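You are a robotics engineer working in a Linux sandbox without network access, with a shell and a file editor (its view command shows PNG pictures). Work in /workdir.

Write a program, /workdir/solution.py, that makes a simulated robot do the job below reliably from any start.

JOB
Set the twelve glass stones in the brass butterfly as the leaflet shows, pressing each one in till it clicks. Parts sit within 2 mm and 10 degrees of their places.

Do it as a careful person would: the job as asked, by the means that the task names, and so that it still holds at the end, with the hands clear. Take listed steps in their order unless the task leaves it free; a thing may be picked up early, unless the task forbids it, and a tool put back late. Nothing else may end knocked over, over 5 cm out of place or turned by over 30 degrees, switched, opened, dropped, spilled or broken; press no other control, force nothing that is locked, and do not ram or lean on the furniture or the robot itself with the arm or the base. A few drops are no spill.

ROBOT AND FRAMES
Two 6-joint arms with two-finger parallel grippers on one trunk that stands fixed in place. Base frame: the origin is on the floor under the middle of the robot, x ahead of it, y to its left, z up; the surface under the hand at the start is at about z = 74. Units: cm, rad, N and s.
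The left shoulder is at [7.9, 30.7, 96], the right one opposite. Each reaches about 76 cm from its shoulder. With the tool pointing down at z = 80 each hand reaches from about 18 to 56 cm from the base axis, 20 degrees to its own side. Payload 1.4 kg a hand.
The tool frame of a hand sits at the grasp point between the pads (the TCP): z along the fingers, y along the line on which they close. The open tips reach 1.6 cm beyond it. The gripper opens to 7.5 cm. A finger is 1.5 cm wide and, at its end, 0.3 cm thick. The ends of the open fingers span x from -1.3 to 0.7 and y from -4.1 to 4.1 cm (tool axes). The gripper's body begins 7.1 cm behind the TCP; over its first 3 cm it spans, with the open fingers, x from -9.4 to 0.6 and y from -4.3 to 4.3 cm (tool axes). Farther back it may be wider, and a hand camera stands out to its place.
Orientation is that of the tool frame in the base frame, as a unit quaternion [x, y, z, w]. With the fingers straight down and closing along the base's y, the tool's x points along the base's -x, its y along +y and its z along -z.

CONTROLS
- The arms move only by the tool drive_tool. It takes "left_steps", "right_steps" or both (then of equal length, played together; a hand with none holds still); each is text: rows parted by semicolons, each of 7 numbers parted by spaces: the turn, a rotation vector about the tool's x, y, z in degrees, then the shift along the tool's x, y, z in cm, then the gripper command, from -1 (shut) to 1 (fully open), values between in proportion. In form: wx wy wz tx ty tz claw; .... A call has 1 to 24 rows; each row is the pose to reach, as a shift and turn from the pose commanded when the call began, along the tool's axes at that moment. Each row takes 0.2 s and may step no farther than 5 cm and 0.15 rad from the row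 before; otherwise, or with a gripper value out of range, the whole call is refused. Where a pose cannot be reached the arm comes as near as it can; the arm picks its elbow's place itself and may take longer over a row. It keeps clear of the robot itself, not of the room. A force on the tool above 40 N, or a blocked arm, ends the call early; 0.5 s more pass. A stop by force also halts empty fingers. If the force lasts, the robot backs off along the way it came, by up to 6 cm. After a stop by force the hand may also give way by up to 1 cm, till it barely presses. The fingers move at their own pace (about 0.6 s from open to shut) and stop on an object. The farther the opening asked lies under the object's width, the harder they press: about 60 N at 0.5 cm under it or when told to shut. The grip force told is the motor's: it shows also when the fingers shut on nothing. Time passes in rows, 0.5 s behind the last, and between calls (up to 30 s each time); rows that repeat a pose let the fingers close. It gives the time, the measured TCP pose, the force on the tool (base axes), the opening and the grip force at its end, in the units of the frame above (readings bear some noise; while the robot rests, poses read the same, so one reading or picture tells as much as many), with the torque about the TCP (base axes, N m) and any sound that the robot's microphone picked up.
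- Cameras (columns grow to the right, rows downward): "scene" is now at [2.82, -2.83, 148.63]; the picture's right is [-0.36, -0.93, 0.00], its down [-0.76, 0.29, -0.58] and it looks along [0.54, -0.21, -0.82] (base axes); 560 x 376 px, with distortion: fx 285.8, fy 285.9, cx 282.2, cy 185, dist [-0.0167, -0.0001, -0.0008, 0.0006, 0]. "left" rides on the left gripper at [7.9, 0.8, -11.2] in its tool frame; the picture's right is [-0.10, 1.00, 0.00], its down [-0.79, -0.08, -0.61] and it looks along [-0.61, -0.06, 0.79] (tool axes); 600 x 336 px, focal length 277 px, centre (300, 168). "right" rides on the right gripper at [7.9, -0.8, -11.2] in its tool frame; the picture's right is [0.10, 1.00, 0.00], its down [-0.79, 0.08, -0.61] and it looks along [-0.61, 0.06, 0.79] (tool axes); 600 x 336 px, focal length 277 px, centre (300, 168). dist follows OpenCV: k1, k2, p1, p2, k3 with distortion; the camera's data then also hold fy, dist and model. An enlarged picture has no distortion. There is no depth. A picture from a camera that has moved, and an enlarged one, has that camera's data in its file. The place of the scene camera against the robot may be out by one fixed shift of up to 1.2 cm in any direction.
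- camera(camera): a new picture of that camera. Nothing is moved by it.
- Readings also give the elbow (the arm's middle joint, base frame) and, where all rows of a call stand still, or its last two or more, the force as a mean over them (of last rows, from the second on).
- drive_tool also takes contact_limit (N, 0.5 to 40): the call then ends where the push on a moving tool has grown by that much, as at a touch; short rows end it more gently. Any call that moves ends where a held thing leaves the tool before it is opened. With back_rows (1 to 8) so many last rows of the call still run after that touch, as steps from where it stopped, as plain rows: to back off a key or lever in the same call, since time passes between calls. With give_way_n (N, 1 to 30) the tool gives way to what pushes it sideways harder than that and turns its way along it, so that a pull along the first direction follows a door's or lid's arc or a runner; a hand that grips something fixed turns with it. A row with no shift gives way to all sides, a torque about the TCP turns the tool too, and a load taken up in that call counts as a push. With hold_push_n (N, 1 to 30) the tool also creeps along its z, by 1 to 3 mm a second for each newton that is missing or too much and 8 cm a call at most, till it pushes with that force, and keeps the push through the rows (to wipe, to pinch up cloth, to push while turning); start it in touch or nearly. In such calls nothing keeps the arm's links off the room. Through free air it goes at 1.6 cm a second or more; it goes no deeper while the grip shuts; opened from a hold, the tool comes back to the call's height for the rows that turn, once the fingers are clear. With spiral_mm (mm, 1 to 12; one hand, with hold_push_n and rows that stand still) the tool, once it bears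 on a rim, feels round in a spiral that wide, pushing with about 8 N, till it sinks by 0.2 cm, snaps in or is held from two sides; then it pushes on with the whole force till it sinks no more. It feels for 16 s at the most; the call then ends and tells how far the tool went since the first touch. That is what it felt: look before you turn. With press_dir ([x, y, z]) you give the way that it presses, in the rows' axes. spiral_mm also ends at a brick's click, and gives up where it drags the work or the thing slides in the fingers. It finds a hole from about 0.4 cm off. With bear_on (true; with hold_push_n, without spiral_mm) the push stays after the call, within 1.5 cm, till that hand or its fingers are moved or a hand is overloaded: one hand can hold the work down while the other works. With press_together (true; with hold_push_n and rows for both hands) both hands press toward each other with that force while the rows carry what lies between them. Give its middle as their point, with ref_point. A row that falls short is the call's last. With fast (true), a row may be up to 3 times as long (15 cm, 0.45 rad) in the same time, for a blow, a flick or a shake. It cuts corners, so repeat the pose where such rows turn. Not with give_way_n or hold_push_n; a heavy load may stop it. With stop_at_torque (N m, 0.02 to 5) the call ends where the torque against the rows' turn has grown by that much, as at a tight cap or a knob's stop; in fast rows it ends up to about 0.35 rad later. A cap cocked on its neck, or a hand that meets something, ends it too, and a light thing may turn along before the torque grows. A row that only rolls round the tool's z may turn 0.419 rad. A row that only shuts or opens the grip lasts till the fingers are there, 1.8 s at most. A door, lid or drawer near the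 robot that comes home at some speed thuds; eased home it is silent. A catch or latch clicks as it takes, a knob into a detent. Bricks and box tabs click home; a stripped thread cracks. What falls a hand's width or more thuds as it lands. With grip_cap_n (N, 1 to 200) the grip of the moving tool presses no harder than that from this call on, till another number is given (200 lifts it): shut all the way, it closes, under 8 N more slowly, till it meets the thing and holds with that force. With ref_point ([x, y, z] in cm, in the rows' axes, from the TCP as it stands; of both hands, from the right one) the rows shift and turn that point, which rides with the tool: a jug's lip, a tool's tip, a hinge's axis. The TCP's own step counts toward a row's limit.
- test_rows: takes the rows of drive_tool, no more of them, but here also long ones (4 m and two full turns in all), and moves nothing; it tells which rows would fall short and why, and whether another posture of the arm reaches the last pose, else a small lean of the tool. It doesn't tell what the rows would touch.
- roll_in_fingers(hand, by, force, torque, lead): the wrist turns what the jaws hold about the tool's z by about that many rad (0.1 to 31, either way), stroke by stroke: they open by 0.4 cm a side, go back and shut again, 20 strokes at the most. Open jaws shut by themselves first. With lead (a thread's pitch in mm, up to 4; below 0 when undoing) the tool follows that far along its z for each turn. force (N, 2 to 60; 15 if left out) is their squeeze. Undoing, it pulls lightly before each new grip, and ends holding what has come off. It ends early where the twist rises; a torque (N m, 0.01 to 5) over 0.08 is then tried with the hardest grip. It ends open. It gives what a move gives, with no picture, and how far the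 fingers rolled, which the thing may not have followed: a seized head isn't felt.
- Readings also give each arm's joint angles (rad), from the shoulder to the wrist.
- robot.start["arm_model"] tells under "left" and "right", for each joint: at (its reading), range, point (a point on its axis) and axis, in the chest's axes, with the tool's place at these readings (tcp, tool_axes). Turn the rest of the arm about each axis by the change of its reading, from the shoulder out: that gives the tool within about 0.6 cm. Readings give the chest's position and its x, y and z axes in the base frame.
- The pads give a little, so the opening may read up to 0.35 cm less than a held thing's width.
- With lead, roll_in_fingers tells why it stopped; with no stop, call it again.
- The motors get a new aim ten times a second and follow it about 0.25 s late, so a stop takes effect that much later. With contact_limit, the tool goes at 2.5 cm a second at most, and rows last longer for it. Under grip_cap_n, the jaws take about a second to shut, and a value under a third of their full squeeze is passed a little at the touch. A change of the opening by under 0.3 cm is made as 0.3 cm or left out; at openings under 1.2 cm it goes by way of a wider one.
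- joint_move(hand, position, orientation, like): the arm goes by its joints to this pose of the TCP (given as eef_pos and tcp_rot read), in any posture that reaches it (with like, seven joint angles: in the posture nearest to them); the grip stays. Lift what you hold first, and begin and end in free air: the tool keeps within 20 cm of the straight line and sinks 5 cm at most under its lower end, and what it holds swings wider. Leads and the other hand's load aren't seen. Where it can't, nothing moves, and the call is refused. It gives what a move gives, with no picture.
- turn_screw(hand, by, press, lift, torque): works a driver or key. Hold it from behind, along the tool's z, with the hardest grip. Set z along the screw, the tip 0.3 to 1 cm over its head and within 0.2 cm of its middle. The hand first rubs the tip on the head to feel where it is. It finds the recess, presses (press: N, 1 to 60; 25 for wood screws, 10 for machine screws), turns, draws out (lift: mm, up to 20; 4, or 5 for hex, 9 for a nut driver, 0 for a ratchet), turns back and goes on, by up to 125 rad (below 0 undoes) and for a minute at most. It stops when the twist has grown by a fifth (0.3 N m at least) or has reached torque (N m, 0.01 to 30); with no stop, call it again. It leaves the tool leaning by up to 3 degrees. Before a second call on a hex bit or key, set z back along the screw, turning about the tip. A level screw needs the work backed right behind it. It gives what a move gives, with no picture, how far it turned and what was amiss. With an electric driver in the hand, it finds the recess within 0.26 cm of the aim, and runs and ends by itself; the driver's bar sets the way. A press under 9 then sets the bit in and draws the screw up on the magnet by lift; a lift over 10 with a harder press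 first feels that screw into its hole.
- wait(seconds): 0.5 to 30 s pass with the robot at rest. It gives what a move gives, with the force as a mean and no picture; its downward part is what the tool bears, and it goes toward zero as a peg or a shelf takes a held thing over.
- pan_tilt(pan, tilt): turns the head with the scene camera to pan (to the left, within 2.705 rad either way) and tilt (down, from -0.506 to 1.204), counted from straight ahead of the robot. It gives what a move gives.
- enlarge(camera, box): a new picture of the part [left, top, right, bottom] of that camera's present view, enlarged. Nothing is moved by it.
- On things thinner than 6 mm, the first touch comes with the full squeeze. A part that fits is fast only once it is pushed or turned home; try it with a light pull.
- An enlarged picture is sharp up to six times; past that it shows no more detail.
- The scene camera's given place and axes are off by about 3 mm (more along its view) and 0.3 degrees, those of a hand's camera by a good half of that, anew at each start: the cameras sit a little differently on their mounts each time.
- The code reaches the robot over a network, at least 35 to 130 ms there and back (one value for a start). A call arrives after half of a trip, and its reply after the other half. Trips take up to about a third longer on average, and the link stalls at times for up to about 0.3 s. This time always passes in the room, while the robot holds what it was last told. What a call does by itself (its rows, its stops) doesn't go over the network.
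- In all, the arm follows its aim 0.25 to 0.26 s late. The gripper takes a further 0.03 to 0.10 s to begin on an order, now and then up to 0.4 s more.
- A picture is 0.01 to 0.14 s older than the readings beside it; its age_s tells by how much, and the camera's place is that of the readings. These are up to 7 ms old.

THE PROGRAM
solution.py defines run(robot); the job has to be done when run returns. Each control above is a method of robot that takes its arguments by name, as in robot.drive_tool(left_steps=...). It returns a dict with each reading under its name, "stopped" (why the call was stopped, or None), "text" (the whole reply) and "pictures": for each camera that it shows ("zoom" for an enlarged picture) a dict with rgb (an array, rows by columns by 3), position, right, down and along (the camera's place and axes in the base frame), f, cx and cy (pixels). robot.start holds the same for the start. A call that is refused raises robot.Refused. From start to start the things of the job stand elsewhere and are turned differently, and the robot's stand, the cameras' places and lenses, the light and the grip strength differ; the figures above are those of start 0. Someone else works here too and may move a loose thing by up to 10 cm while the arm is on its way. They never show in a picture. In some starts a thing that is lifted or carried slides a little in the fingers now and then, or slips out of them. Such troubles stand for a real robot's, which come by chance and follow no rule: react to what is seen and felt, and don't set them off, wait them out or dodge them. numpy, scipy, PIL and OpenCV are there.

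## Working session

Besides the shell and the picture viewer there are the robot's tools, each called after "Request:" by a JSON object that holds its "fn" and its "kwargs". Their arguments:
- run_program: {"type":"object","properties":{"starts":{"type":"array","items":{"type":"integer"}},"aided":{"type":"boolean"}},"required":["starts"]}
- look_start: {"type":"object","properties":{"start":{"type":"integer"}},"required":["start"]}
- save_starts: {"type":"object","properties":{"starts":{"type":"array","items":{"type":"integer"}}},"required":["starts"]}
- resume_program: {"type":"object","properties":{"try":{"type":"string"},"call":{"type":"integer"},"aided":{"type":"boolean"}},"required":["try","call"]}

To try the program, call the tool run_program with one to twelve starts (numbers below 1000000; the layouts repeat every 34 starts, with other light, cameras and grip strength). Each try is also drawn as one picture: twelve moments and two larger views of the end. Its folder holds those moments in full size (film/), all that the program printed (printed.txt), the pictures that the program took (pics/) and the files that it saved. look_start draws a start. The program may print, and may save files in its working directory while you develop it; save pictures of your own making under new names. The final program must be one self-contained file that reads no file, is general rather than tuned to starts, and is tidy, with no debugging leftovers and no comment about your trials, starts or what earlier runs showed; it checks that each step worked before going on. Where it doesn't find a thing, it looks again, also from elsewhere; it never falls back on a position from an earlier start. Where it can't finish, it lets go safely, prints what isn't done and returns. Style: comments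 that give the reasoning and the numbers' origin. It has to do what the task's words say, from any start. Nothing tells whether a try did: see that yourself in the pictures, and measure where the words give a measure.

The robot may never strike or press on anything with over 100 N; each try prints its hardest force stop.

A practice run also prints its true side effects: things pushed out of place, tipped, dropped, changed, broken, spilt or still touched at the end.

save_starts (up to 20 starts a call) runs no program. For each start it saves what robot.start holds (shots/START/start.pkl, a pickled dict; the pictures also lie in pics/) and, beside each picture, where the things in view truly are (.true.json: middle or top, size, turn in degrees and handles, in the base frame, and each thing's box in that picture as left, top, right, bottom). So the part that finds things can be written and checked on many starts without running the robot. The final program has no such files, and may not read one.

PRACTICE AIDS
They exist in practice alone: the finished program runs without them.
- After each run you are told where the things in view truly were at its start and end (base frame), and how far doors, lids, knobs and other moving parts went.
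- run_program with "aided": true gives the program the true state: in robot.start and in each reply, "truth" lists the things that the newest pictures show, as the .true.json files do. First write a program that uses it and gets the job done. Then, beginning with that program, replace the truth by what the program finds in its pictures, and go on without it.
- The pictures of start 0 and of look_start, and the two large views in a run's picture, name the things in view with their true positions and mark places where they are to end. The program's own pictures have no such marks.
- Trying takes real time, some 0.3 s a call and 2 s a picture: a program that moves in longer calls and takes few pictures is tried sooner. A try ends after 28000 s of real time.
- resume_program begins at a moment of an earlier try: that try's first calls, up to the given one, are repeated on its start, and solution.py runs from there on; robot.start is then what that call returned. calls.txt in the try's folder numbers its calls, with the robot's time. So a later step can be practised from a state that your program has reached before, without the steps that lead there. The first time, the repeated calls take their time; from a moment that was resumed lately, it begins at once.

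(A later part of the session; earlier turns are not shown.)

```bash
cd /workdir && ls runs/033_start119 runs/033_start119/film && cat dev/calls.sh && grep -n -i "click" runs/033_start119/calls.txt | cut -c1-200 | head -30; head -c 1500 runs/033_start119/calls.txt
```

```text
runs/033_start119:
calls.txt
film
film.png
pics
printed.txt
solution.py

runs/033_start119/film:
00_0s.png
01_38s.png
02_77s.png
03_127s.png
04_190s.png
05_270s.png
06_378s.png
07_530s.png
08_691s.png
09_852s.png
10_998s.png
11_1124s.png
awk -v a=$2 -v b=$3 '$1>=a && $1<=b {printf "%s%s ", $1, substr($4,1,1)} END{print ""}' runs/$1/calls.txt
1 5.4 s drive_tool
2 10.9 s drive_tool
3 11.7 s drive_tool
4 12.9 s pan_tilt
5 13.0 s camera
6 13.1 s enlarge
7 13.3 s enlarge
8 13.4 s enlarge
9 13.6 s enlarge
10 13.7 s enlarge
11 13.8 s enlarge
12 13.9 s enlarge
13 14.1 s enlarge
14 14.2 s enlarge
15 14.3 s enlarge
16 14.5 s enlarge
17 16.0 s enlarge
18 16.2 s enlarge
19 21.7 s drive_tool
20 21.9 s enlarge
21 25.8 s drive_tool
22 25.9 s enlarge
23 30.2 s drive_tool
24 30.3 s enlarge
25 34.4 s drive_tool
26 34.6 s enlarge
27 38.5 s drive_tool
28 38.5 s enlarge
29 39.3 s test_rows
30 41.4 s drive_tool
31 41.5 s enlarge
32 45.9 s test_rows
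33 48.8 s drive_tool
34 50.2 s drive_tool
35 50.3 s enlarge
36 52.6 s drive_tool
37 54.0 s drive_tool
38 55.2 s drive_tool
39 56.6 s drive_tool
40 56.9 s enlarge
41 57.5 s test_rows
42 58.8 s drive_tool
43 62.0 s drive_tool
44 63.6 s drive_tool
45 65.8 s drive_tool
46 67.3 s drive_tool
47 68.5 s drive_tool
48 70.5 s drive_tool
49 70.9 s test_rows
50 73.3 s drive_tool
51 73.4 s enlarge
52 77.1 s test_rows
53 81.0 s drive_tool
54 82.2 s drive_tool
55 82.3 s enlarge
56 87.8 s drive_tool
57 89.2 s drive_tool
58 90.6 s drive_tool
59 92.0 s drive_tool
60 93.5 s drive_tool
61 94.9 s drive_tool
62 96.3 s drive_tool
63 97.5 s drive_tool
64 99.0 s drive_tool
65 99.1 s enlarge
66 99.7 s test_rows
67 101.2 s drive_tool
68 105.8 s drive_tool
69 107.0 s drive_tool
70 109.2 s drive_tool
71 110.6 s drive_tool
72 111.9 s drive_tool
73 113.9 s drive_tool
74 114.2 s test_rows
75 115.3 s drive_tool
76 117.5 s 
```

View /workdir/runs/033_start119/film.png

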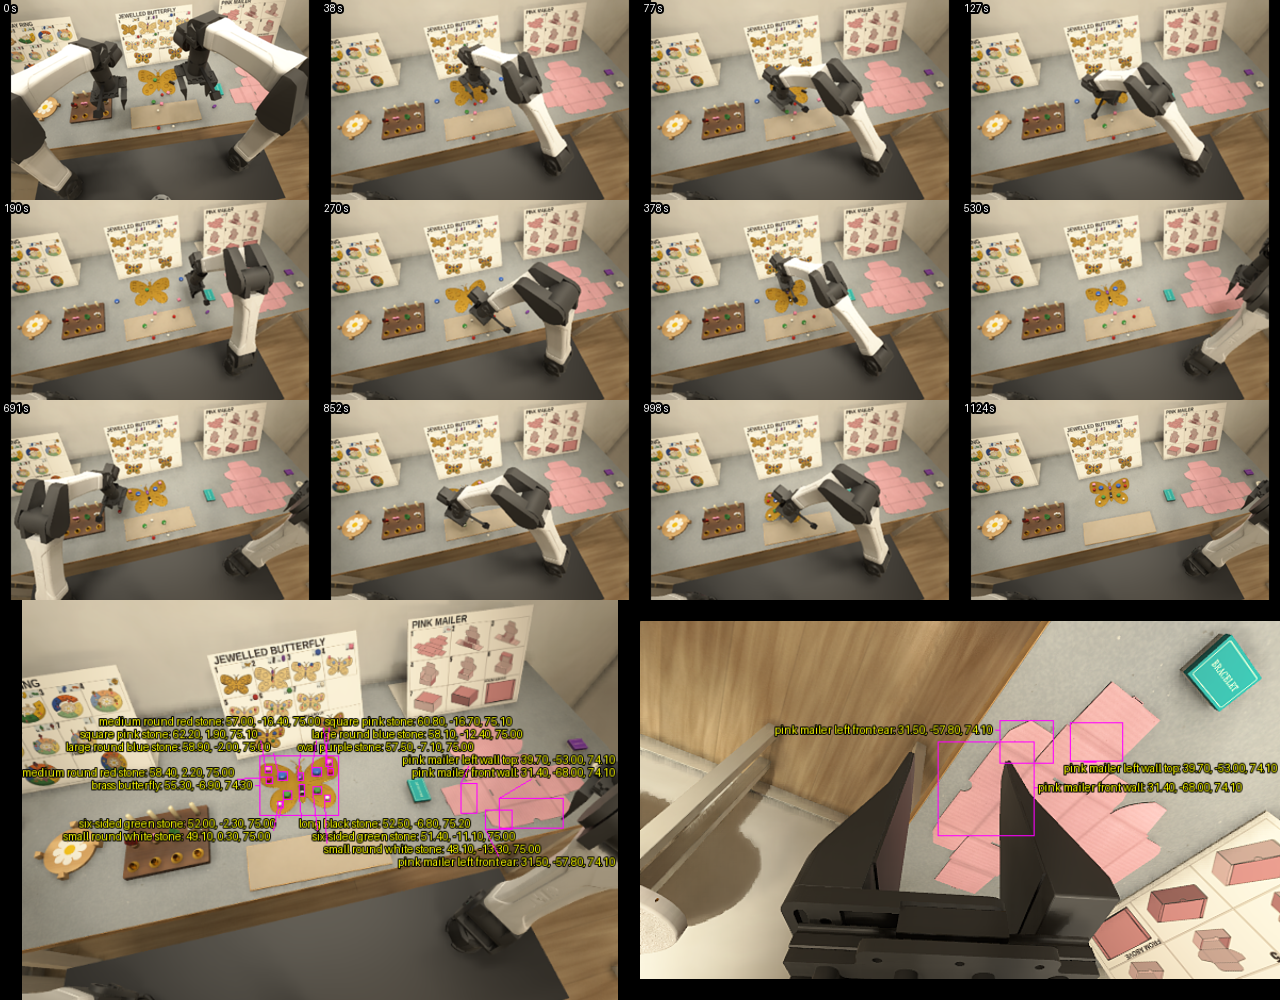

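```bash
cd /workdir && sh dev/calls.sh 033_start119 76 220; ls runs/033_start119/pics | head -60; cat dev/u4.py
```

```text
76d 77d 78e 79t 80d 81d 82d 83e 84d 85d 86d 87d 88d 89e 90t 91d 92d 93d 94d 95d 96d 97d 98t 99d 100e 101t 102d 103d 104e 105d 106d 107d 108d 109d 110d 111e 112t 113d 114d 115d 116d 117d 118d 119d 120d 121d 122e 123e 124d 125d 126d 127d 128d 129d 130d 131d 132d 133d 134d 135d 136e 137e 138e 139e 140e 141e 142e 143e 144e 145e 146e 147t 148d 149d 150e 151t 152d 153d 154e 155d 156d 157d 158d 159e 160t 161d 162d 163d 164d 165d 166d 167d 168t 169d 170e 171t 172d 173d 174e 175d 176d 177d 178d 179d 180d 181e 182d 183d 184e 185e 186d 187e 188e 189d 190d 191d 192d 193d 194d 195d 196d 197d 198d 199d 200t 201d 202e 203t 204d 205d 206e 207d 208d 209d 210d 211d 212d 213d 214d 215d 216e 217d 218d 219d 220e 
000_left.json
000_left.png
000_right.json
000_right.png
000_scene.json
000_scene.png
007_scene.json
007_scene.png
008_zoom.json
008_zoom.png
009_zoom.json
009_zoom.png
010_zoom.json
010_zoom.png
011_zoom.json
011_zoom.png
012_zoom.json
012_zoom.png
013_zoom.json
013_zoom.png
014_zoom.json
014_zoom.png
015_zoom.json
015_zoom.png
016_zoom.json
016_zoom.png
017_zoom.json
017_zoom.png
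018_zoom.json
018_zoom.png
019_zoom.json
019_zoom.png
020_zoom.json
020_zoom.png
023_zoom.json
023_zoom.png
025_zoom.json
025_zoom.png
028_zoom.json
028_zoom.png
030_zoom.json
030_zoom.png
033_zoom.json
033_zoom.png
036_zoom.json
036_zoom.png
041_zoom.json
041_zoom.png
047_zoom.json
047_zoom.png
061_zoom.json
061_zoom.png
067_zoom.json
067_zoom.png
080_zoom.json
080_zoom.png
096_zoom.json
096_zoom.png
102_zoom.json
102_zoom.png
import sys; sys.path.insert(0,'dev')
from u1 import *
ims=[]
for a in sys.argv[1:]:
    d,n=a.split(':'); pm=pics(d); n=min(pm,key=lambda k:abs(k-int(n))); im=load(pm[n])['rgb']; im=cv2.resize(im,(450,int(450*im.shape[0]/im.shape[1])),interpolation=cv2.INTER_AREA); ims.append(text(im,'%s %d'%(d,n)))
sheet(ims,3,'v/a.png')
```

```bash
cd /workdir && python3 dev/u4.py 033_start119:111 033_start119:122 033_start119:123 033_start119:136 033_start119:137 033_start119:138 033_start119:139 033_start119:140 033_start119:141 033_start119:142 033_start119:146 033_start119:150; sed -n 118,152p runs/033_start119/calls.txt; cat runs/033_start119/printed.txt
```

```text
118 198.3 s drive_tool
119 199.7 s drive_tool
120 203.3 s drive_tool
121 204.5 s drive_tool
122 204.7 s enlarge
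123 204.8 s enlarge
124 207.6 s drive_tool
125 209.0 s drive_tool
126 210.6 s drive_tool
127 212.1 s drive_tool
128 216.1 s drive_tool
129 217.5 s drive_tool
130 218.9 s drive_tool
131 220.3 s drive_tool
132 221.6 s drive_tool
133 223.6 s drive_tool
134 229.1 s drive_tool
135 231.5 s drive_tool
136 231.6 s enlarge
137 231.8 s enlarge
138 231.9 s enlarge
139 232.1 s enlarge
140 232.2 s enlarge
141 232.3 s enlarge
142 232.4 s enlarge
143 232.6 s enlarge
144 232.7 s enlarge
145 232.8 s enlarge
146 233.0 s enlarge
147 234.1 s test_rows
148 239.6 s drive_tool
149 242.4 s drive_tool
150 242.5 s enlarge
151 245.7 s test_rows
152 247.7 s drive_tool
Looking afresh: the white stone does not click in.
All twelve stones are set.
```

View /workdir/v/a.png

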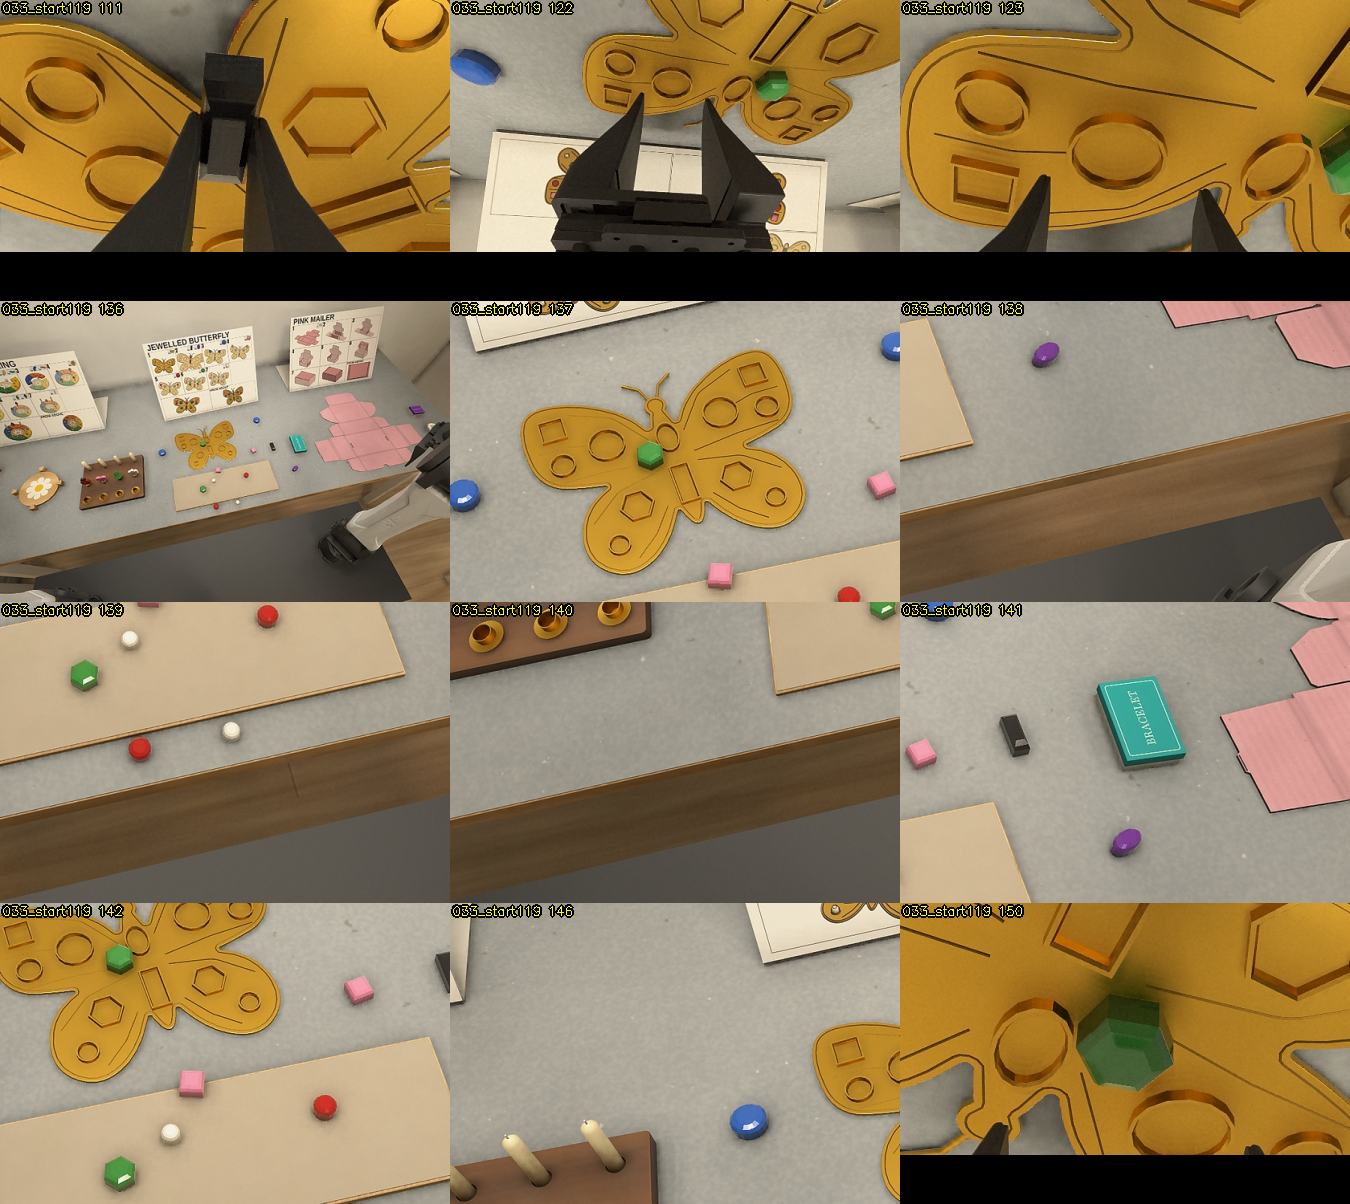

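```bash
cd /workdir && sh dev/calls.sh 033_start119 168 260;  python3 dev/u4.py 033_start119:181 033_start119:184 033_start119:185 033_start119:187 033_start119:188 033_start119:216 033_start119:220 033_start119:221 033_start119:223 033_start119:224 033_start119:697 033_start119:708; tail -32 runs/033_start119/calls.txt | tr '\n' ';'
```

```text
168t 169d 170e 171t 172d 173d 174e 175d 176d 177d 178d 179d 180d 181e 182d 183d 184e 185e 186d 187e 188e 189d 190d 191d 192d 193d 194d 195d 196d 197d 198d 199d 200t 201d 202e 203t 204d 205d 206e 207d 208d 209d 210d 211d 212d 213d 214d 215d 216e 217d 218d 219d 220e 221e 222d 223e 224e 225d 226d 227d 228d 229d 230d 231d 232d 233d 234d 235d 236d 237d 238d 239e 240e 241d 242d 243e 244d 245e 246d 247e 248d 249e 250d 251e 252t 253d 254e 255t 256d 257d 258e 259d 260d 
677 1081.1 s drive_tool;678 1084.4 s drive_tool;679 1085.6 s drive_tool;680 1085.7 s enlarge;681 1085.8 s enlarge;682 1088.0 s drive_tool;683 1089.4 s drive_tool;684 1090.8 s drive_tool;685 1092.5 s drive_tool;686 1093.9 s drive_tool;687 1100.0 s drive_tool;688 1104.0 s drive_tool;689 1105.5 s drive_tool;690 1107.0 s drive_tool;691 1108.4 s drive_tool;692 1109.8 s drive_tool;693 1111.1 s drive_tool;694 1113.1 s drive_tool;695 1118.5 s drive_tool;696 1121.8 s drive_tool;697 1121.9 s enlarge;698 1122.0 s enlarge;699 1122.2 s enlarge;700 1122.3 s enlarge;701 1122.5 s enlarge;702 1122.6 s enlarge;703 1122.9 s enlarge;704 1123.0 s enlarge;705 1123.1 s enlarge;706 1123.3 s enlarge;707 1123.4 s enlarge;708 1123.9 s enlarge;
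```

View /workdir/v/a.png

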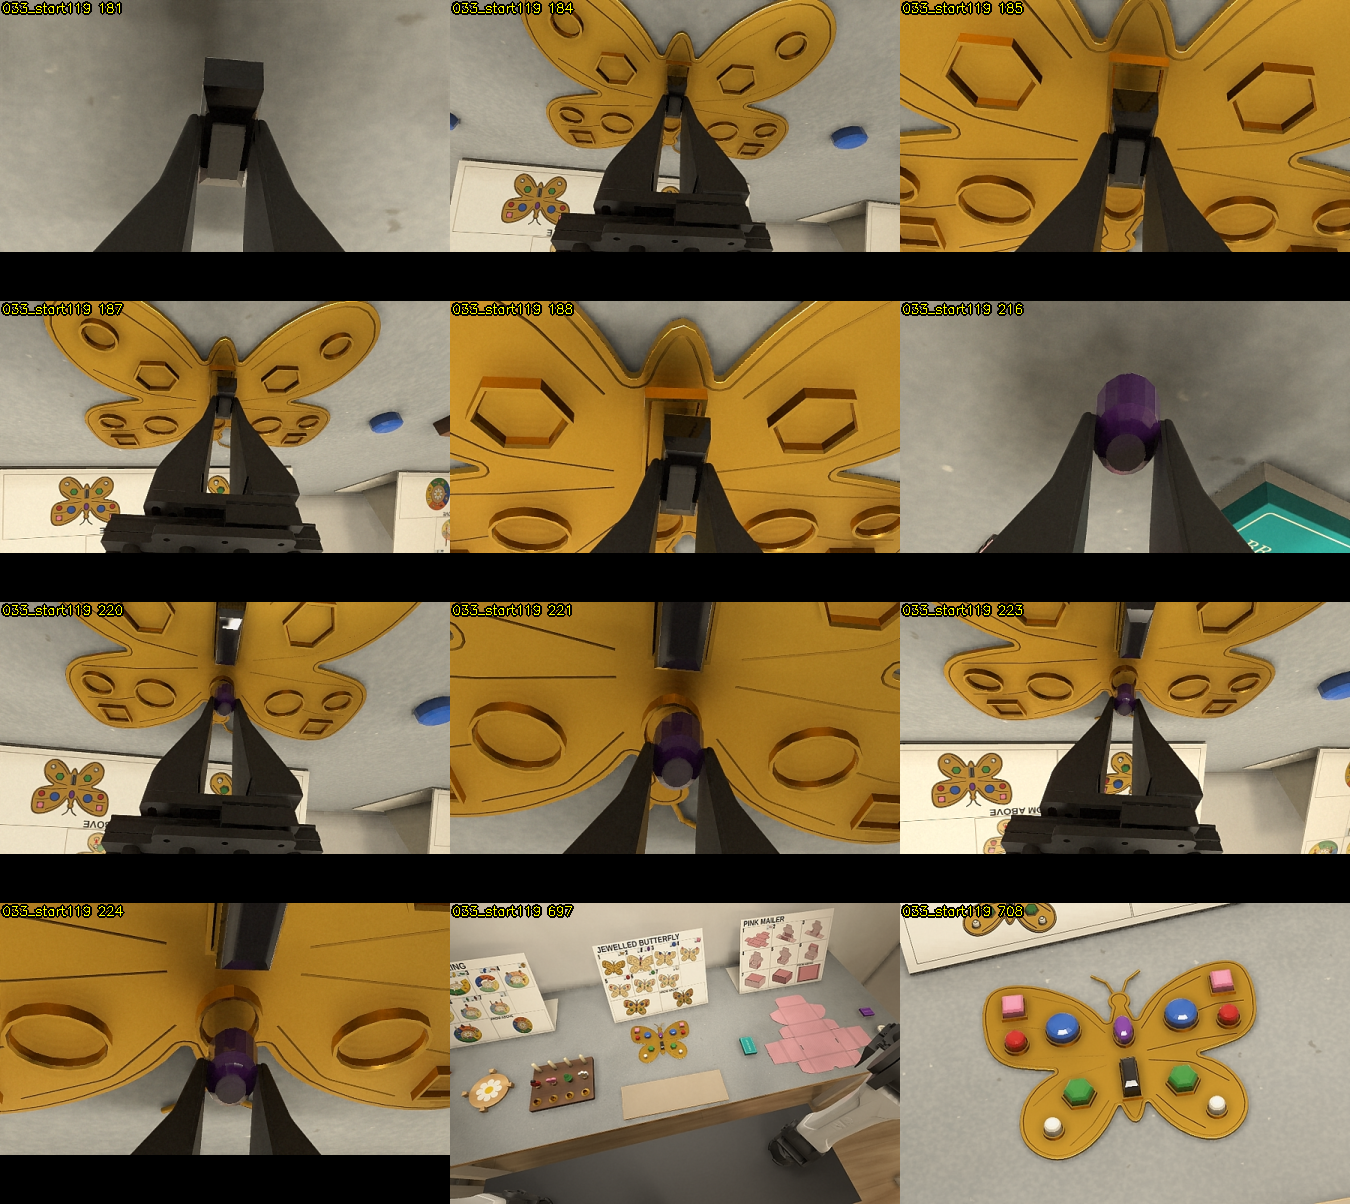

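```bash
cd /workdir && sed -n 184,202p runs/033_start119/calls.txt; cat src/40_arm.py; cat dev/x0.py; ls dev
```

```text
184 300.4 s enlarge
185 300.5 s enlarge
186 302.9 s drive_tool
187 303.0 s enlarge
188 303.1 s enlarge
189 304.8 s drive_tool
190 306.2 s drive_tool
191 307.6 s drive_tool
192 309.0 s drive_tool
193 314.3 s drive_tool
194 315.7 s drive_tool
195 317.1 s drive_tool
196 318.6 s drive_tool
197 320.1 s drive_tool
198 321.1 s drive_tool
199 323.1 s drive_tool
200 323.5 s test_rows
201 327.5 s drive_tool
202 327.6 s enlarge


# ---------------------------------------------------------------- an arm

def hand_turn(heading, lean):
    """Fingers down, leaning out along heading (the camera's side goes down), closing across it."""
    return rot(Z * heading) @ rot(-Y * lean) @ np.diag([-1., 1, -1])


def between(a, b, share):
    return Pose(a.R @ rot(share * rotvec(a.R.T @ b.R)), a.p + share * (b.p - a.p))


def eased(count):
    """Shares of a move, row by row, that slow down towards its end."""
    return np.sin(np.arange(1, count + 1) / count * np.pi / 2)


class Trouble(Exception):
    """A step has not gone as planned, so things have to be looked at afresh."""


class Arm:
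    """One arm, planned in its joints, because its errors, softness and friction all lie there.

    The joints are: base, shoulder, elbow, and the wrist's pitch, yaw and roll. q is their reading and aim
    their last command; nominal(q) is the pose that the robot reads, tool(q) the pose in the world.
    """

    # From the robot's arm_model: the links' lengths, the forearm's crook and the TCP from the wrist's middle,
    UPPER, FORE, CROOK, WRIST, HAND = 26.41, 25.22, .24, 7.39, np.array([4.4, 0, 16.64])
    # and the joints' ranges less a little, with the elbow kept from snapping through straight.
    LOW = np.array([-2.55, -1.5, .3, -1.5, -1.5, -2.02])
    HIGH = np.array([2.55, 2.02, 3.0, 1.5, 1.5, 2.02])
    # Measured on the arm: each joint's stiffness (N cm per rad), and how far friction keeps it behind its aim.
    SPRING = np.array([8000, 8000, 8000, 1000, 1000, 1000])
    SLACK = np.array([.0042, .014, .008, .007, .0065, .009])
    # Joints that bear no weight do not stick and jump; they creep after every small change of their aim.
    SIDEWAYS = np.array([1, 0, 0, 0, 1, 1], bool)
    # The right hand as balls (middle, radius), fitted with the body to what test_rows allows: good to ROOM cm.
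    BALLS = np.array([(8.8, -.9, -12.1, 2.9), (-3.9, 0, -14.8, 5)]
                     + [(x, side * y, z, radius) for side in (-1, 1)
                        for x, y, z, radius in ((-.3, 1.6, .2, 2.9), (-7.8, 1.9, -6.3, 4.1), (-.3, 3, -4.8, 2.9))])
    ROOM = .6

    def __init__(self, robot, side):
        self.robot, self.side, self.sign = robot, side, 1 if side == 'right' else -1
        self.base = np.array([6, -30 * self.sign, 96])   # on the first joint's axis, 2 cm behind the shoulder
        # What calibration finds: the errors of the joints' readings, of the base's place and of the camera's.
        self.offsets, self.shift, self.mount = np.zeros(6), np.zeros(3), Pose()
        self.calibrated = self.parked = self.clicked = self.lost = False
        self.read(robot.start)
        self.aim, self.opening = self.q.copy(), 7.5
        self.lens = View(robot.start['pictures'][side])
        self.camera = self.nominal(self.q).inv @ self.lens.pose

    # -- kinematics

    def nominal(self, q):
        out = np.array([np.cos(q[0]), np.sin(q[0]), 0])
        across = np.array([-out[1], out[0], 0])
        upper, fore, wrist = (np.sin(t) * out + np.cos(t) * Z
                              for t in (q[1], q[1] + q[2] - self.CROOK, q[1:4].sum()))
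        z = np.cos(q[4]) * wrist + np.sin(q[4]) * across
        x = np.cross(across, wrist)
        x = np.cos(q[5]) * x + np.sin(q[5]) * np.cross(z, x)
        R = np.stack([x, np.cross(z, x), z], 1)
        return Pose(R, self.base + 2 * out + self.UPPER * upper + self.FORE * fore + self.WRIST * wrist + R @ self.HAND)

    def tool(self, q):
        return self.nominal(q + self.offsets).moved(self.shift)

    @property
    def pose(self):
        return self.tool(self.q)

    def solve(self, pose):
        """The joints for this tool pose, and by how much (rad) they stay inside their limits."""
        x, _, z = pose.R.T
        centre = pose.p - self.shift - pose.R @ self.HAND - self.base
        azimuth = np.arctan2(centre[1], centre[0])
        out = np.array([np.cos(azimuth), np.sin(azimuth), 0])
        across = np.array([-out[1], out[0], 0])
        wrist = unit(z - (z @ across) * across)
        reach = centre - self.WRIST * wrist - 2 * out
        cosine = (reach @ reach - self.UPPER ** 2 - self.FORE ** 2) / (2 * self.UPPER * self.FORE)
        bend = np.arccos(np.clip(cosine, -1, 1))
        shoulder = (np.arctan2(reach @ out, reach[2])
                    - np.arctan2(self.FORE * np.sin(bend), self.UPPER + self.FORE * np.cos(bend)))
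        pitch = np.arctan2(wrist @ out, wrist[2]) % (2 * np.pi) - shoulder - bend - self.CROOK
        level = np.cross(across, wrist)
        q = np.array([azimuth, shoulder, bend + self.CROOK, pitch, np.arcsin(np.clip(z @ across, -1, 1)),
                      np.arctan2(x @ np.cross(z, level), x @ level)]) - self.offsets
        margin = min(np.min(q - self.LOW), np.min(self.HIGH - q)) - max(0, cosine - 1)
        return np.clip(q, self.LOW, self.HIGH), margin

    def effort(self, pose):
        """How awkward this tool pose is: 0 at ease, about 3 at the arm's limits, infinity beyond them.

        An elbow bent by less than 0.6 rad neither follows its aim nor gives way along the arm.
        A lean of 15 degrees gives the camera a good view and still lets the hand press straight down.
        """
        q, margin = self.solve(pose)
        if margin < .06 or q[2] < .6:
            return np.inf
        room, lean = self.body_room(q), -np.arcsin(pose.R[2, 0])
        return (2.5 * ramp(q[2], 1.1, .6) ** 2 + ramp(margin, .3, .06) + .15 * q[5] ** 2 + 1.5 * (lean - 15 * DEG) ** 2
                + (np.inf if room < self.ROOM else 3 * ramp(room, 2.5, self.ROOM) ** 2))

    def body_room(self, q):
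        """How far the hand stays from the robot: the beam across its front, the panel under it, three columns."""
        x, y, z = self.nominal(q)(self.BALLS[:, :3] * [1, self.sign, 1]).T
        boxes = np.array([[x - 14.9, np.abs(y) - 42.3, np.abs(z - 82.3) - 2.7], [x - 12.1, np.abs(y) - 42.3, z - 85]])
        boxes = np.linalg.norm(np.maximum(boxes, 0), axis=1) + np.minimum(boxes.max(1), 0)
        columns = [np.hypot(x - 2.5, y - middle) - 7.5 for middle in (-30, 0, 30)]
        return (np.r_[boxes, columns] - self.BALLS[:, 3]).min()

    def off_body(self, pose):
        """The pose, moved forward as far as the robot's body asks."""
        for _ in range(12):
            lack = self.ROOM - self.body_room(self.solve(pose)[0])
            if lack <= 0:
                break
            pose = pose.moved(X * (lack + .2))
        return pose

    def jacobian(self, q, point):
        """Turn and shift (rows) of a point of the tool for a unit turn of each joint (columns)."""
        pose = self.tool(q)
        near = [self.tool(q + 1e-4 * e) for e in np.eye(6)]
        return np.array([np.r_[rotvec(p.R @ pose.R.T), p(point) - pose(point)] for p in near]).T / 1e-4

    # -- moving

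    def read(self, reply):
        j = reply[self.side + '_joint angles']   # the third is fixed, and the left arm mirrors the right
        q = np.array([self.sign * j[0], j[1], j[3], j[4], self.sign * (np.pi / 2 - j[5]), self.sign * j[6]])
        # The tool's position is read more finely than the joints, so it trims them.
        miss = np.array(reply[self.side + '_eef_pos']) - self.nominal(q).p
        self.q = q + np.linalg.lstsq(self.jacobian(q, np.zeros(3))[3:], miss, rcond=.1)[0]
        self.width, self.reply = reply[self.side + '_grip_width'], reply
        self.clicked |= any(sound in str(reply.get('heard')) for sound in ('snap', 'click'))

    def rows(self, aims):
        """These aims as drive_tool's text, which counts from the last command."""
        start = self.nominal(self.aim).inv
        steps = [start @ self.nominal(aim) for aim in aims]
        return {self.side + '_steps': ';'.join(
            ' '.join(f'{v:.4f}' for v in (*rotvec(step.R) / DEG, *step.p, self.opening / 3.75 - 1)) for step in steps)}

    def allows(self, path):
        """Whether the robot, which knows its own body best, would go along these postures."""
        picked = np.linspace(0, len(path) - 1, min(len(path), 24)).round().astype(int)
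        return 'fall short' not in self.robot.test_rows(**self.rows([path[i] for i in picked]))['text']

    def drive(self, aims, opening=None):
        """Play joint aims, one a row; steps too long for a row are divided."""
        self.opening = self.opening if opening is None else float(np.clip(opening, 0, 7.5))
        if self.lost:
            self.regain()
        rows, last = [], self.aim
        for aim in aims:
            a, b = self.nominal(last), self.nominal(aim)
            # A row may step 5 cm and 0.15 rad; four fifths of that are used.
            count = int(max(norm(b.p - a.p) / 4, angle(a, b) / .12, np.abs(aim - last).max() / .15)) + 1
            rows += [last + (aim - last) * (i + 1) / count for i in range(count)]
            last = aim
        for first in range(0, len(rows), 24):
            self.read(self.robot.drive_tool(**self.rows(rows[first:first + 24])))
            self.aim = rows[first:first + 24][-1]
            if self.reply['stopped'] or 'hand out of reach' in self.reply['text']:
                self.aim, self.lost = self.q.copy(), True
                raise Trouble(self.reply['stopped'] or 'the hand fell short of its way')

    def regain(self):
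        """Rows count from the robot's last command, which a stop changes; a move to where the tool stands fixes it."""
        here, self.aim = self.nominal(self.q), self.q.copy()
        try:
            self.read(self.robot.joint_move(hand=self.side, position=here.p.tolist(),
                                            orientation=Rotation.from_matrix(here.R).as_quat().tolist(),
                                            like=self.reply[self.side + '_joint angles']))
            self.lost = False
        except self.robot.Refused:
            pass   # too near the robot's body: it is tried again before the next move

    def follow(self, path, opening=None):
        """Go along joint postures; each joint is aimed ahead by what its friction holds back.

        The way a joint goes is taken over the last four rows, so that an eased ending does not drop its lead.
        """
        path = np.array([self.q, *path])
        ahead = self.SLACK * np.tanh((path[1:] - path[np.maximum(np.arange(len(path) - 1) - 3, 0)]) / .002)
        lead = self.aim - self.q
        for row, change in zip(ahead, np.diff(path, axis=0)):
            lead = np.clip(lead + change, -self.SLACK, self.SLACK)
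            row[self.SIDEWAYS] = lead[self.SIDEWAYS]
        self.drive(path[1:] + ahead, opening)

    def line(self, goal, step=1.5, opening=None):
        """Go straight to goal at about step cm a row."""
        start = self.pose
        count = int(np.pi / 2 * max(norm(goal.p - start.p) / step, angle(start, goal) / .07)) + 2
        self.follow([self.solve(self.off_body(between(start, goal, share)))[0] for share in eased(count)], opening)

    def route(self, goal, height):
        """Postures from above the present place to above goal, with the TCP at this height or more."""
        start, end = (self.solve(self.off_body(pose.moved(Z * max(0, height - pose.p[2]))))[0]
                      for pose in (self.pose, goal))
        path = []
        for share in eased(int(np.abs(end - start).max() / .07) + 2):
            q = start + share * (end - start)
            for _ in range(3):
                q[1] -= max(0, height - self.tool(q).p[2]) / 50   # the shoulder lifts the hand some 50 cm a rad
            path.append(q if self.body_room(q) > self.ROOM else self.solve(self.off_body(self.tool(q)))[0])
        return path

    def travel(self, goal, height, opening=None):
        """Up to this height, across and down."""
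        path = self.route(goal, height)
        if self.pose.p[2] < height - .5:
            self.line(self.pose.moved(Z * (height - self.pose.p[2])), 2)
        self.follow(path, opening)
        if goal.p[2] < height:
            self.line(goal, 1.5)

    def settle(self, goal, point=TIP, within=(.15, .05, .07), tries=6):
        """Bring the tool's point to its place in goal: within so many cm (radial, across, up).

        The heading has to be right within half a degree, which is 0.015 cm at the long stone's end.
        """
        last, nearest = np.zeros(6), np.inf
        for attempt in itertools.count():
            pose = self.pose
            error = np.r_[rotvec(goal.R @ pose.R.T), goal(point) - pose(point)]
            axes = rot(Z * self.q[0]).T
            bad = np.abs(axes @ error[3:]) > within
            nearest = min(nearest, norm(error[3:]))
            good = not (bad.any() or abs(error[2]) > .008 or norm(error[:2]) > .03)
            if good or attempt >= tries + 2 * (norm(error[3:]) > .4):   # two more tries make up for a jump
                break
            # Elbow and wrist pitch jump by millimetres when they break free, so they rest while the
            # radial error is small; the other four joints creep finely.
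            free = np.ones(6) if bad[0] or norm(error[:2]) > .03 else np.array([1, 1, 0, 0, 1, 1])
            weigh = np.diag([3, 3, 10, 1 if free.all() else 0, 1, 1]) @ np.kron(np.eye(2), axes)
            J = weigh @ self.jacobian(self.q, point) * free
            change = np.linalg.solve(J.T @ J + np.diag([.5, .5, 5, 5, 5, .5]), J.T @ weigh @ error)
            # A joint that is to go on keeps the lead that it has needed; one that turns back starts a little short.
            way = np.sign(change) * (np.abs(change) > .0004)
            lead = np.where(way * last > 0, way * np.clip(way * (self.aim - self.q), .7 * self.SLACK, 2.5 * self.SLACK),
                            way * .85 * self.SLACK)
            creep = np.clip(self.aim - self.q + change, -2.5 * self.SLACK, 2.5 * self.SLACK)
            self.ease_to(self.q + change + np.where(self.SIDEWAYS, creep, lead))
            last = way
        note('   settled', attempt, axes @ error[3:], 'yaw %.1f' % (error[2] / DEG))
        if nearest > .8:   # far more than friction explains: the hand is caught, or the command unknown
            self.lost = True
            raise Trouble('the hand does not get to its place')

    def pushing(self, goal, force, point):
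        """The aim at which the joint springs hold the tool at goal while its point exerts force (N)."""
        q = self.solve(goal)[0]
        return q + self.jacobian(q, point)[3:].T @ force / self.SPRING

    def ease_to(self, aim):
        self.drive([self.aim + (aim - self.aim) * share for share in eased(4)])

    def grip(self, opening):
        self.drive([self.aim] * 2, opening)   # such rows last till the fingers are there

    # -- looking

    def look(self, point=None, half=None):
        """A hand picture, whole or so many cm to each side of point, placed in the world."""
        box = zoom_box(self.lens, self.pose @ self.mount @ self.camera, point, half)
        view = View(self.robot.enlarge(camera=self.side, box=box)['pictures']['zoom'])
        view.pose = self.pose @ self.mount @ self.nominal(self.q).inv @ view.pose
        return view


def zoom_box(lens, pose, point, half):
    """The part of a camera's picture, in its own proportions, that shows half cm round point.

    It is never less than a sixth, since greater enlargement shows no more.
    """
    if point is None:
        return [0, 0, *map(int, lens.size)]
    lens.pose = pose
    reach = lens.size / 2 * np.clip(half * lens.scale(point) / (lens.size[1] / 2), 1 / 6, 1)
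    middle = np.clip(lens.project(point), reach, lens.size - reach)
    return [int(round(v)) for v in (*(middle - reach), *(middle + reach))]

import pickle
np.set_printoptions(precision=2,suppress=True,linewidth=160)
class Log:
    def __init__(s,robot): s.r=robot; s.start=robot.start; s.Refused=robot.Refused; s.log=[]; s.n=0; s.truth=robot.start.get('truth')
    def __getattr__(s,name):
        f=getattr(s.r,name)
        def g(**k):
            if s.n>1700: raise RuntimeError('dev guard')
            r=f(**k); s.n+=1
            if r.get('pictures'): s.truth=r.get('truth')
            s.log.append((name,k,{a:b for a,b in r.items() if a!='pictures'},list(r.get('pictures',{}))))
            e=extra(r)
            e=[x for x in e if not x.startswith(('stops so far','heard: snap'))]
            if e and name=='drive_tool': print('   >>',s.n,e)
            return r
        return g
    def save(s): pickle.dump(s.log,open('log.pkl','wb'))
def extra(r): return [l for l in r['text'].split('\n') if l and not l.startswith(('left_','right_','chest','head','time_s','right joints','left joints'))]
def near(T,name,p):
    c=[t for t in T if name in t['name']]
    return min(c,key=lambda t:np.linalg.norm(np.array(t['centre'])[:2]-np.array(p)[:2])) if c else None
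def kind_of(t): return [k for k in PLANS if k in t['name']][0]
ROBOT=None
def note(*a): print('#%d'%(ROBOT.n if ROBOT else 0),*a)
def rel(a,b):
    d=a.inv@b; return '%s rot %s'%((b(MIDDLE)-a(MIDDLE)).round(2),(rotvec(b.R@a.R.T)/DEG).round(0))
def truth(B,kind,p):
    t=near(ROBOT.truth or [],kind+' stone',p) if ROBOT else None
    return 'TRUE %s %d'%(np.array(t['centre']),t['tilt']) if t else ''
S.py
ba1.pkl
bias.pkl
body.pkl
body2.pkl
brief.sh
cal.pkl
calls.sh
e1.py
e2.py
e3.py
e4.py
e5.py
ed.py
fake.py
fit_hand.pkl
joints.py
lib0.py
lines.pkl
mosaic.npy
outline0.npy
part.sh
poses6.pkl
reach.py
show.sh
t1.py
t10.py
t11.py
t12.py
t13.py
t14.py
t15.py
t16.py
t17.py
t18.py
t19.py
t2.py
t20.py
t21.py
t22.py
t23.py
t24.py
t25.py
t26.py
t27.py
t28.py
t29.py
t3.py
t30.py
t31.py
t32.py
t33.py
t34.py
t35.py
t36.py
t37.py
t3b.py
t4.py
t40.py
t41.py
t42.py
t43.py
t44.py
t45.py
t46.py
t5.py
t6.py
t7.py
t8.py
t9.py
u1.py
u2.py
u3.py
u4.py
u5.py
u6.py
u7.py
u8.py
util.py
vis0.py
x0.py
x1.py
x2.py
x3.py
x4.py
x5.py
x6.py
x7.py
x8.py
x9.py
```

```bash
cd /workdir && cp solution.py /tmp/solution_033.py && rm -rf /tmp/src_033 && cp -r src /tmp/src_033 && cat > solution.py <<'EOF'
def run(robot):
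    print(robot.start.get('text'))
    for cam, box in (('right', [200, 100, 400, 212]), ('scene', [230, 110, 380, 210])):
        r = robot.enlarge(camera=cam, box=box)
        for t in r.get('truth', []):
            if 'black' in t['name'] or 'butterfly' in t['name']:
                print(cam, t)
EOF
```

```text
(no output)
```

Request:
{"fn": "resume_program", "kwargs": {"try": "033_start119", "call": 195, "aided": true}}

```text
start 119: the program ran to its end; ended at 317 s after 2 calls; force stops 0; side effects: fly stone2 is still touched; picture: runs/034_start119/film.png
truly, at the start (base frame, cm): brass butterfly middle [55.9, -7.1, 74.3], turned -95.0 degrees; oval purple stone middle [35.0, -34.6, 74.7], turned -155.0 degrees; long black stone middle [53.3, -14.7, 75.0], turned 139.0 degrees; large round blue stone middle [52.9, 12.8, 74.7], turned 160.0 degrees; large round blue stone middle [60.2, -27.3, 74.7], turned 10.0 degrees; square pink stone middle [46.9, -11.5, 75.0], turned -30.0 degrees; square pink stone middle [40.3, -6.7, 75.5], turned -16.0 degrees; medium round red stone middle [45.9, -7.8, 74.9], turned 37.0 degrees; medium round red stone middle [27.4, -3.3, 74.7], turned -168.0 degrees; six-sided green stone middle [42.4, -2.6, 74.7], turned -147.0 degrees; six-sided green stone middle [56.7, -5.2, 75.0], turned 161.0 degrees; small round white stone middle [27.2, -10.7, 74.7], turned -100.0 degrees; small round white stone middle [36.5, -4.3, 75.5], turned -77.0 degrees; brass candle holder middle [38.7, 22.5, 75.6], turned -90.0 degrees; daisy figure middle [44.7, 22.5, 77.1], turned -90.0 degrees; brass candle holder middle [38.7, 27.8, 75.6], turned -90.0 degrees
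truly, at the end (base frame, cm): brass butterfly middle [52.8, -5.3, 74.3], turned -82.0 degrees; long black stone middle [50.0, -5.7, 75.0], turned 97.0 degrees; large round blue stone middle [52.9, 12.8, 74.7], turned 160.0 degrees; large round blue stone middle [60.2, -27.3, 74.7], turned 10.0 degrees; square pink stone middle [46.0, -21.8, 74.7], turned -79.0 degrees; square pink stone middle [40.2, -6.7, 75.5], turned -16.0 degrees; medium round red stone middle [36.0, -16.1, 75.5], turned -61.0 degrees; medium round red stone middle [27.4, -3.3, 74.7], turned -168.0 degrees; six-sided green stone middle [34.2, -0.1, 75.5], turned -73.0 degrees; six-sided green stone middle [34.0, -10.1, 75.5], turned 156.0 degrees; small round white stone middle [27.2, -10.7, 74.7], turned -100.0 degrees; small round white stone middle [36.4, -4.3, 75.5], turned -77.0 degrees; beige bead board middle [34.6, -8.0, 74.4], turned -90.0 degrees; cream candle middle [50.7, 22.5, 77.9], turned -90.0 degrees; daisy figure middle [44.7, 22.5, 77.1], turned -90.0 degrees; butterfly leaflet middle [79.2, -9.8, 87.3], turned -87.0 degrees
truly, parts that move: pink mailer left front ear turns from 90 (shut) to 0 (open) degrees: -0 at the start, -0 to -0 on the way, -0 at the end; pink mailer front wall turns from 90 (shut) to 0 (open) degrees: 0 at the start, 0 to 0 on the way, 0 at the end; pink mailer left wall top turns from 90 (shut) to 0 (open) degrees: -0 at the start, -0 to -0 on the way, -0 at the end; pink mailer left inner wall turns from 90 (shut) to 0 (open) degrees: -0 at the start, -0 to -0 on the way, -0 at the end; pink mailer left outer wall turns from 90 (shut) to 0 (open) degrees: -0 at the start, -0 to -0 on the way, -0 at the end
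time_s: 317.1
left_eef_pos: [17.71, 55.11, 98.33]
left_tcp_rot: [-0.519, 0.854, 0.005, 0.001]
left_force: [-1.0, 0.1, 0.0]
left_wrist_torque: [-0.01, 0.01, 0.05]
left_grip_width: 7.5
left_finger_force: 0.1
left_joint angles: [-1.124, 0.18, 0.0, 1.614, 1.34, 1.58, -0.031]
left_elbow: [8.89, 36.1, 122.01]
right_eef_pos: [49.25, -4.08, 76.89]
right_tcp_rot: [-0.041, 0.981, 0.042, 0.183]
right_force: [0.6, -0.1, 16.9]
right_wrist_torque: [-0.03, 0.38, 0.02]
right_grip_width: 1.2
right_finger_force: 50.0
right_joint angles: [0.536, 0.916, 0.0, 1.354, 0.506, 1.669, 0.435]
right_elbow: [25.71, -18.3, 112.09]
right joints allow a turn about the tool's z of: [1.571, -2.618]
chest position: [-0.02, 0.01, 96.0]
chest axes: [[1.0, 0.0, 0.0002], [0.0, 1.0, 0.0], [-0.0002, 0.0, 1.0]]
head pan, tilt: [-0.222, 1.002]
heard: snap
right {'name': 'brass butterfly', 'centre': [52.8, -5.3, 74.3], 'size': [24.3, 18.8, 0.8], 'yaw': -82.0, 'tilt': 0, 'foot_top_z': [73.9, 74.8]}
right {'name': 'long black stone', 'centre': [50.0, -5.7, 75.0], 'size': [1.3, 3.4, 1.4], 'yaw': 97.0, 'tilt': 1, 'foot_top_z': [74.3, 75.7]}
scene {'name': 'brass butterfly', 'centre': [52.8, -5.3, 74.3], 'size': [24.3, 18.8, 0.8], 'yaw': -82.0, 'tilt': 0, 'foot_top_z': [73.9, 74.8]}
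scene {'name': 'long black stone', 'centre': [50.0, -5.7, 75.0], 'size': [1.3, 3.4, 1.4], 'yaw': 97.0, 'tilt': 1, 'foot_top_z': [74.3, 75.7]}
```

Request:
{"fn": "resume_program", "kwargs": {"try": "033_start119", "call": 199, "aided": true}}

```text
start 119: the program ran to its end; ended at 323 s after 2 calls; force stops 0; side effects: none; picture: runs/035_start119/film.png
truly, at the start (base frame, cm): brass butterfly middle [55.9, -7.1, 74.3], turned -95.0 degrees; oval purple stone middle [35.0, -34.6, 74.7], turned -155.0 degrees; long black stone middle [53.3, -14.7, 75.0], turned 139.0 degrees; large round blue stone middle [52.9, 12.8, 74.7], turned 160.0 degrees; large round blue stone middle [60.2, -27.3, 74.7], turned 10.0 degrees; square pink stone middle [46.9, -11.5, 75.0], turned -30.0 degrees; square pink stone middle [40.3, -6.7, 75.5], turned -16.0 degrees; medium round red stone middle [45.9, -7.8, 74.9], turned 37.0 degrees; medium round red stone middle [27.4, -3.3, 74.7], turned -168.0 degrees; six-sided green stone middle [42.4, -2.6, 74.7], turned -147.0 degrees; six-sided green stone middle [56.7, -5.2, 75.0], turned 161.0 degrees; small round white stone middle [27.2, -10.7, 74.7], turned -100.0 degrees; small round white stone middle [36.5, -4.3, 75.5], turned -77.0 degrees; brass candle holder middle [38.7, 22.5, 75.6], turned -90.0 degrees; daisy figure middle [44.7, 22.5, 77.1], turned -90.0 degrees; brass candle holder middle [38.7, 27.8, 75.6], turned -90.0 degrees
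truly, at the end (base frame, cm): brass butterfly middle [52.8, -5.3, 74.3], turned -82.0 degrees; long black stone middle [50.0, -5.7, 75.0], turned 97.0 degrees; large round blue stone middle [52.9, 12.8, 74.7], turned 160.0 degrees; large round blue stone middle [60.2, -27.3, 74.7], turned 10.0 degrees; square pink stone middle [46.0, -21.8, 74.7], turned -79.0 degrees; square pink stone middle [40.2, -6.7, 75.5], turned -16.0 degrees; medium round red stone middle [36.0, -16.1, 75.5], turned -61.0 degrees; medium round red stone middle [27.4, -3.3, 74.7], turned -168.0 degrees; six-sided green stone middle [34.2, -0.1, 75.5], turned -73.0 degrees; six-sided green stone middle [34.0, -10.1, 75.5], turned 156.0 degrees; small round white stone middle [27.2, -10.7, 74.7], turned -100.0 degrees; small round white stone middle [36.4, -4.3, 75.5], turned -77.0 degrees; beige bead board middle [34.6, -8.0, 74.4], turned -90.0 degrees; cream candle middle [50.7, 22.5, 77.9], turned -90.0 degrees; daisy figure middle [44.7, 22.5, 77.1], turned -90.0 degrees; butterfly leaflet middle [79.2, -9.8, 87.3], turned -87.0 degrees
time_s: 323.1
left_eef_pos: [17.71, 55.11, 98.33]
left_tcp_rot: [-0.519, 0.854, 0.005, 0.001]
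left_force: [-1.0, 0.1, 0.0]
left_wrist_torque: [-0.01, 0.01, 0.05]
left_grip_width: 7.5
left_finger_force: 0.1
left_joint angles: [-1.124, 0.18, 0.0, 1.614, 1.34, 1.58, -0.031]
left_elbow: [8.89, 36.1, 122.01]
right_eef_pos: [49.29, -4.29, 80.11]
right_tcp_rot: [-0.04, 0.982, 0.039, 0.182]
right_force: [1.1, 0.4, -1.6]
right_wrist_torque: [0.01, -0.01, 0.01]
right_grip_width: 2.3
right_finger_force: 0.0
right_joint angles: [0.532, 0.862, 0.0, 1.318, 0.602, 1.672, 0.433]
right_elbow: [25.01, -18.8, 113.19]
right joints allow a turn about the tool's z of: [1.571, -2.443]
chest position: [0.0, 0.01, 96.0]
chest axes: [[1.0, 0.0, 0.0], [0.0, 1.0, 0.0], [0.0, 0.0, 1.0]]
head pan, tilt: [-0.222, 1.002]
right {'name': 'brass butterfly', 'centre': [52.8, -5.3, 74.3], 'size': [24.3, 18.8, 0.8], 'yaw': -82.0, 'tilt': 0, 'foot_top_z': [73.9, 74.8]}
right {'name': 'long black stone', 'centre': [50.0, -5.7, 75.0], 'size': [1.3, 3.4, 1.4], 'yaw': 97.0, 'tilt': 0, 'foot_top_z': [74.3, 75.7]}
right {'name': 'butterfly leaflet', 'centre': [79.2, -9.8, 87.3], 'size': [42.0, 19.3, 26.5], 'yaw': -87.0, 'tilt': 0, 'foot_top_z': [74.0, 100.5]}
scene {'name': 'brass butterfly', 'centre': [52.8, -5.3, 74.3], 'size': [24.3, 18.8, 0.8], 'yaw': -82.0, 'tilt': 0, 'foot_top_z': [73.9, 74.8]}
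scene {'name': 'long black stone', 'centre': [50.0, -5.7, 75.0], 'size': [1.3, 3.4, 1.4], 'yaw': 97.0, 'tilt': 0, 'foot_top_z': [74.3, 75.7]}
scene {'name': 'butterfly leaflet', 'centre': [79.2, -9.8, 87.3], 'size': [42.0, 19.3, 26.5], 'yaw': -87.0, 'tilt': 0, 'foot_top_z': [74.0, 100.5]}
```

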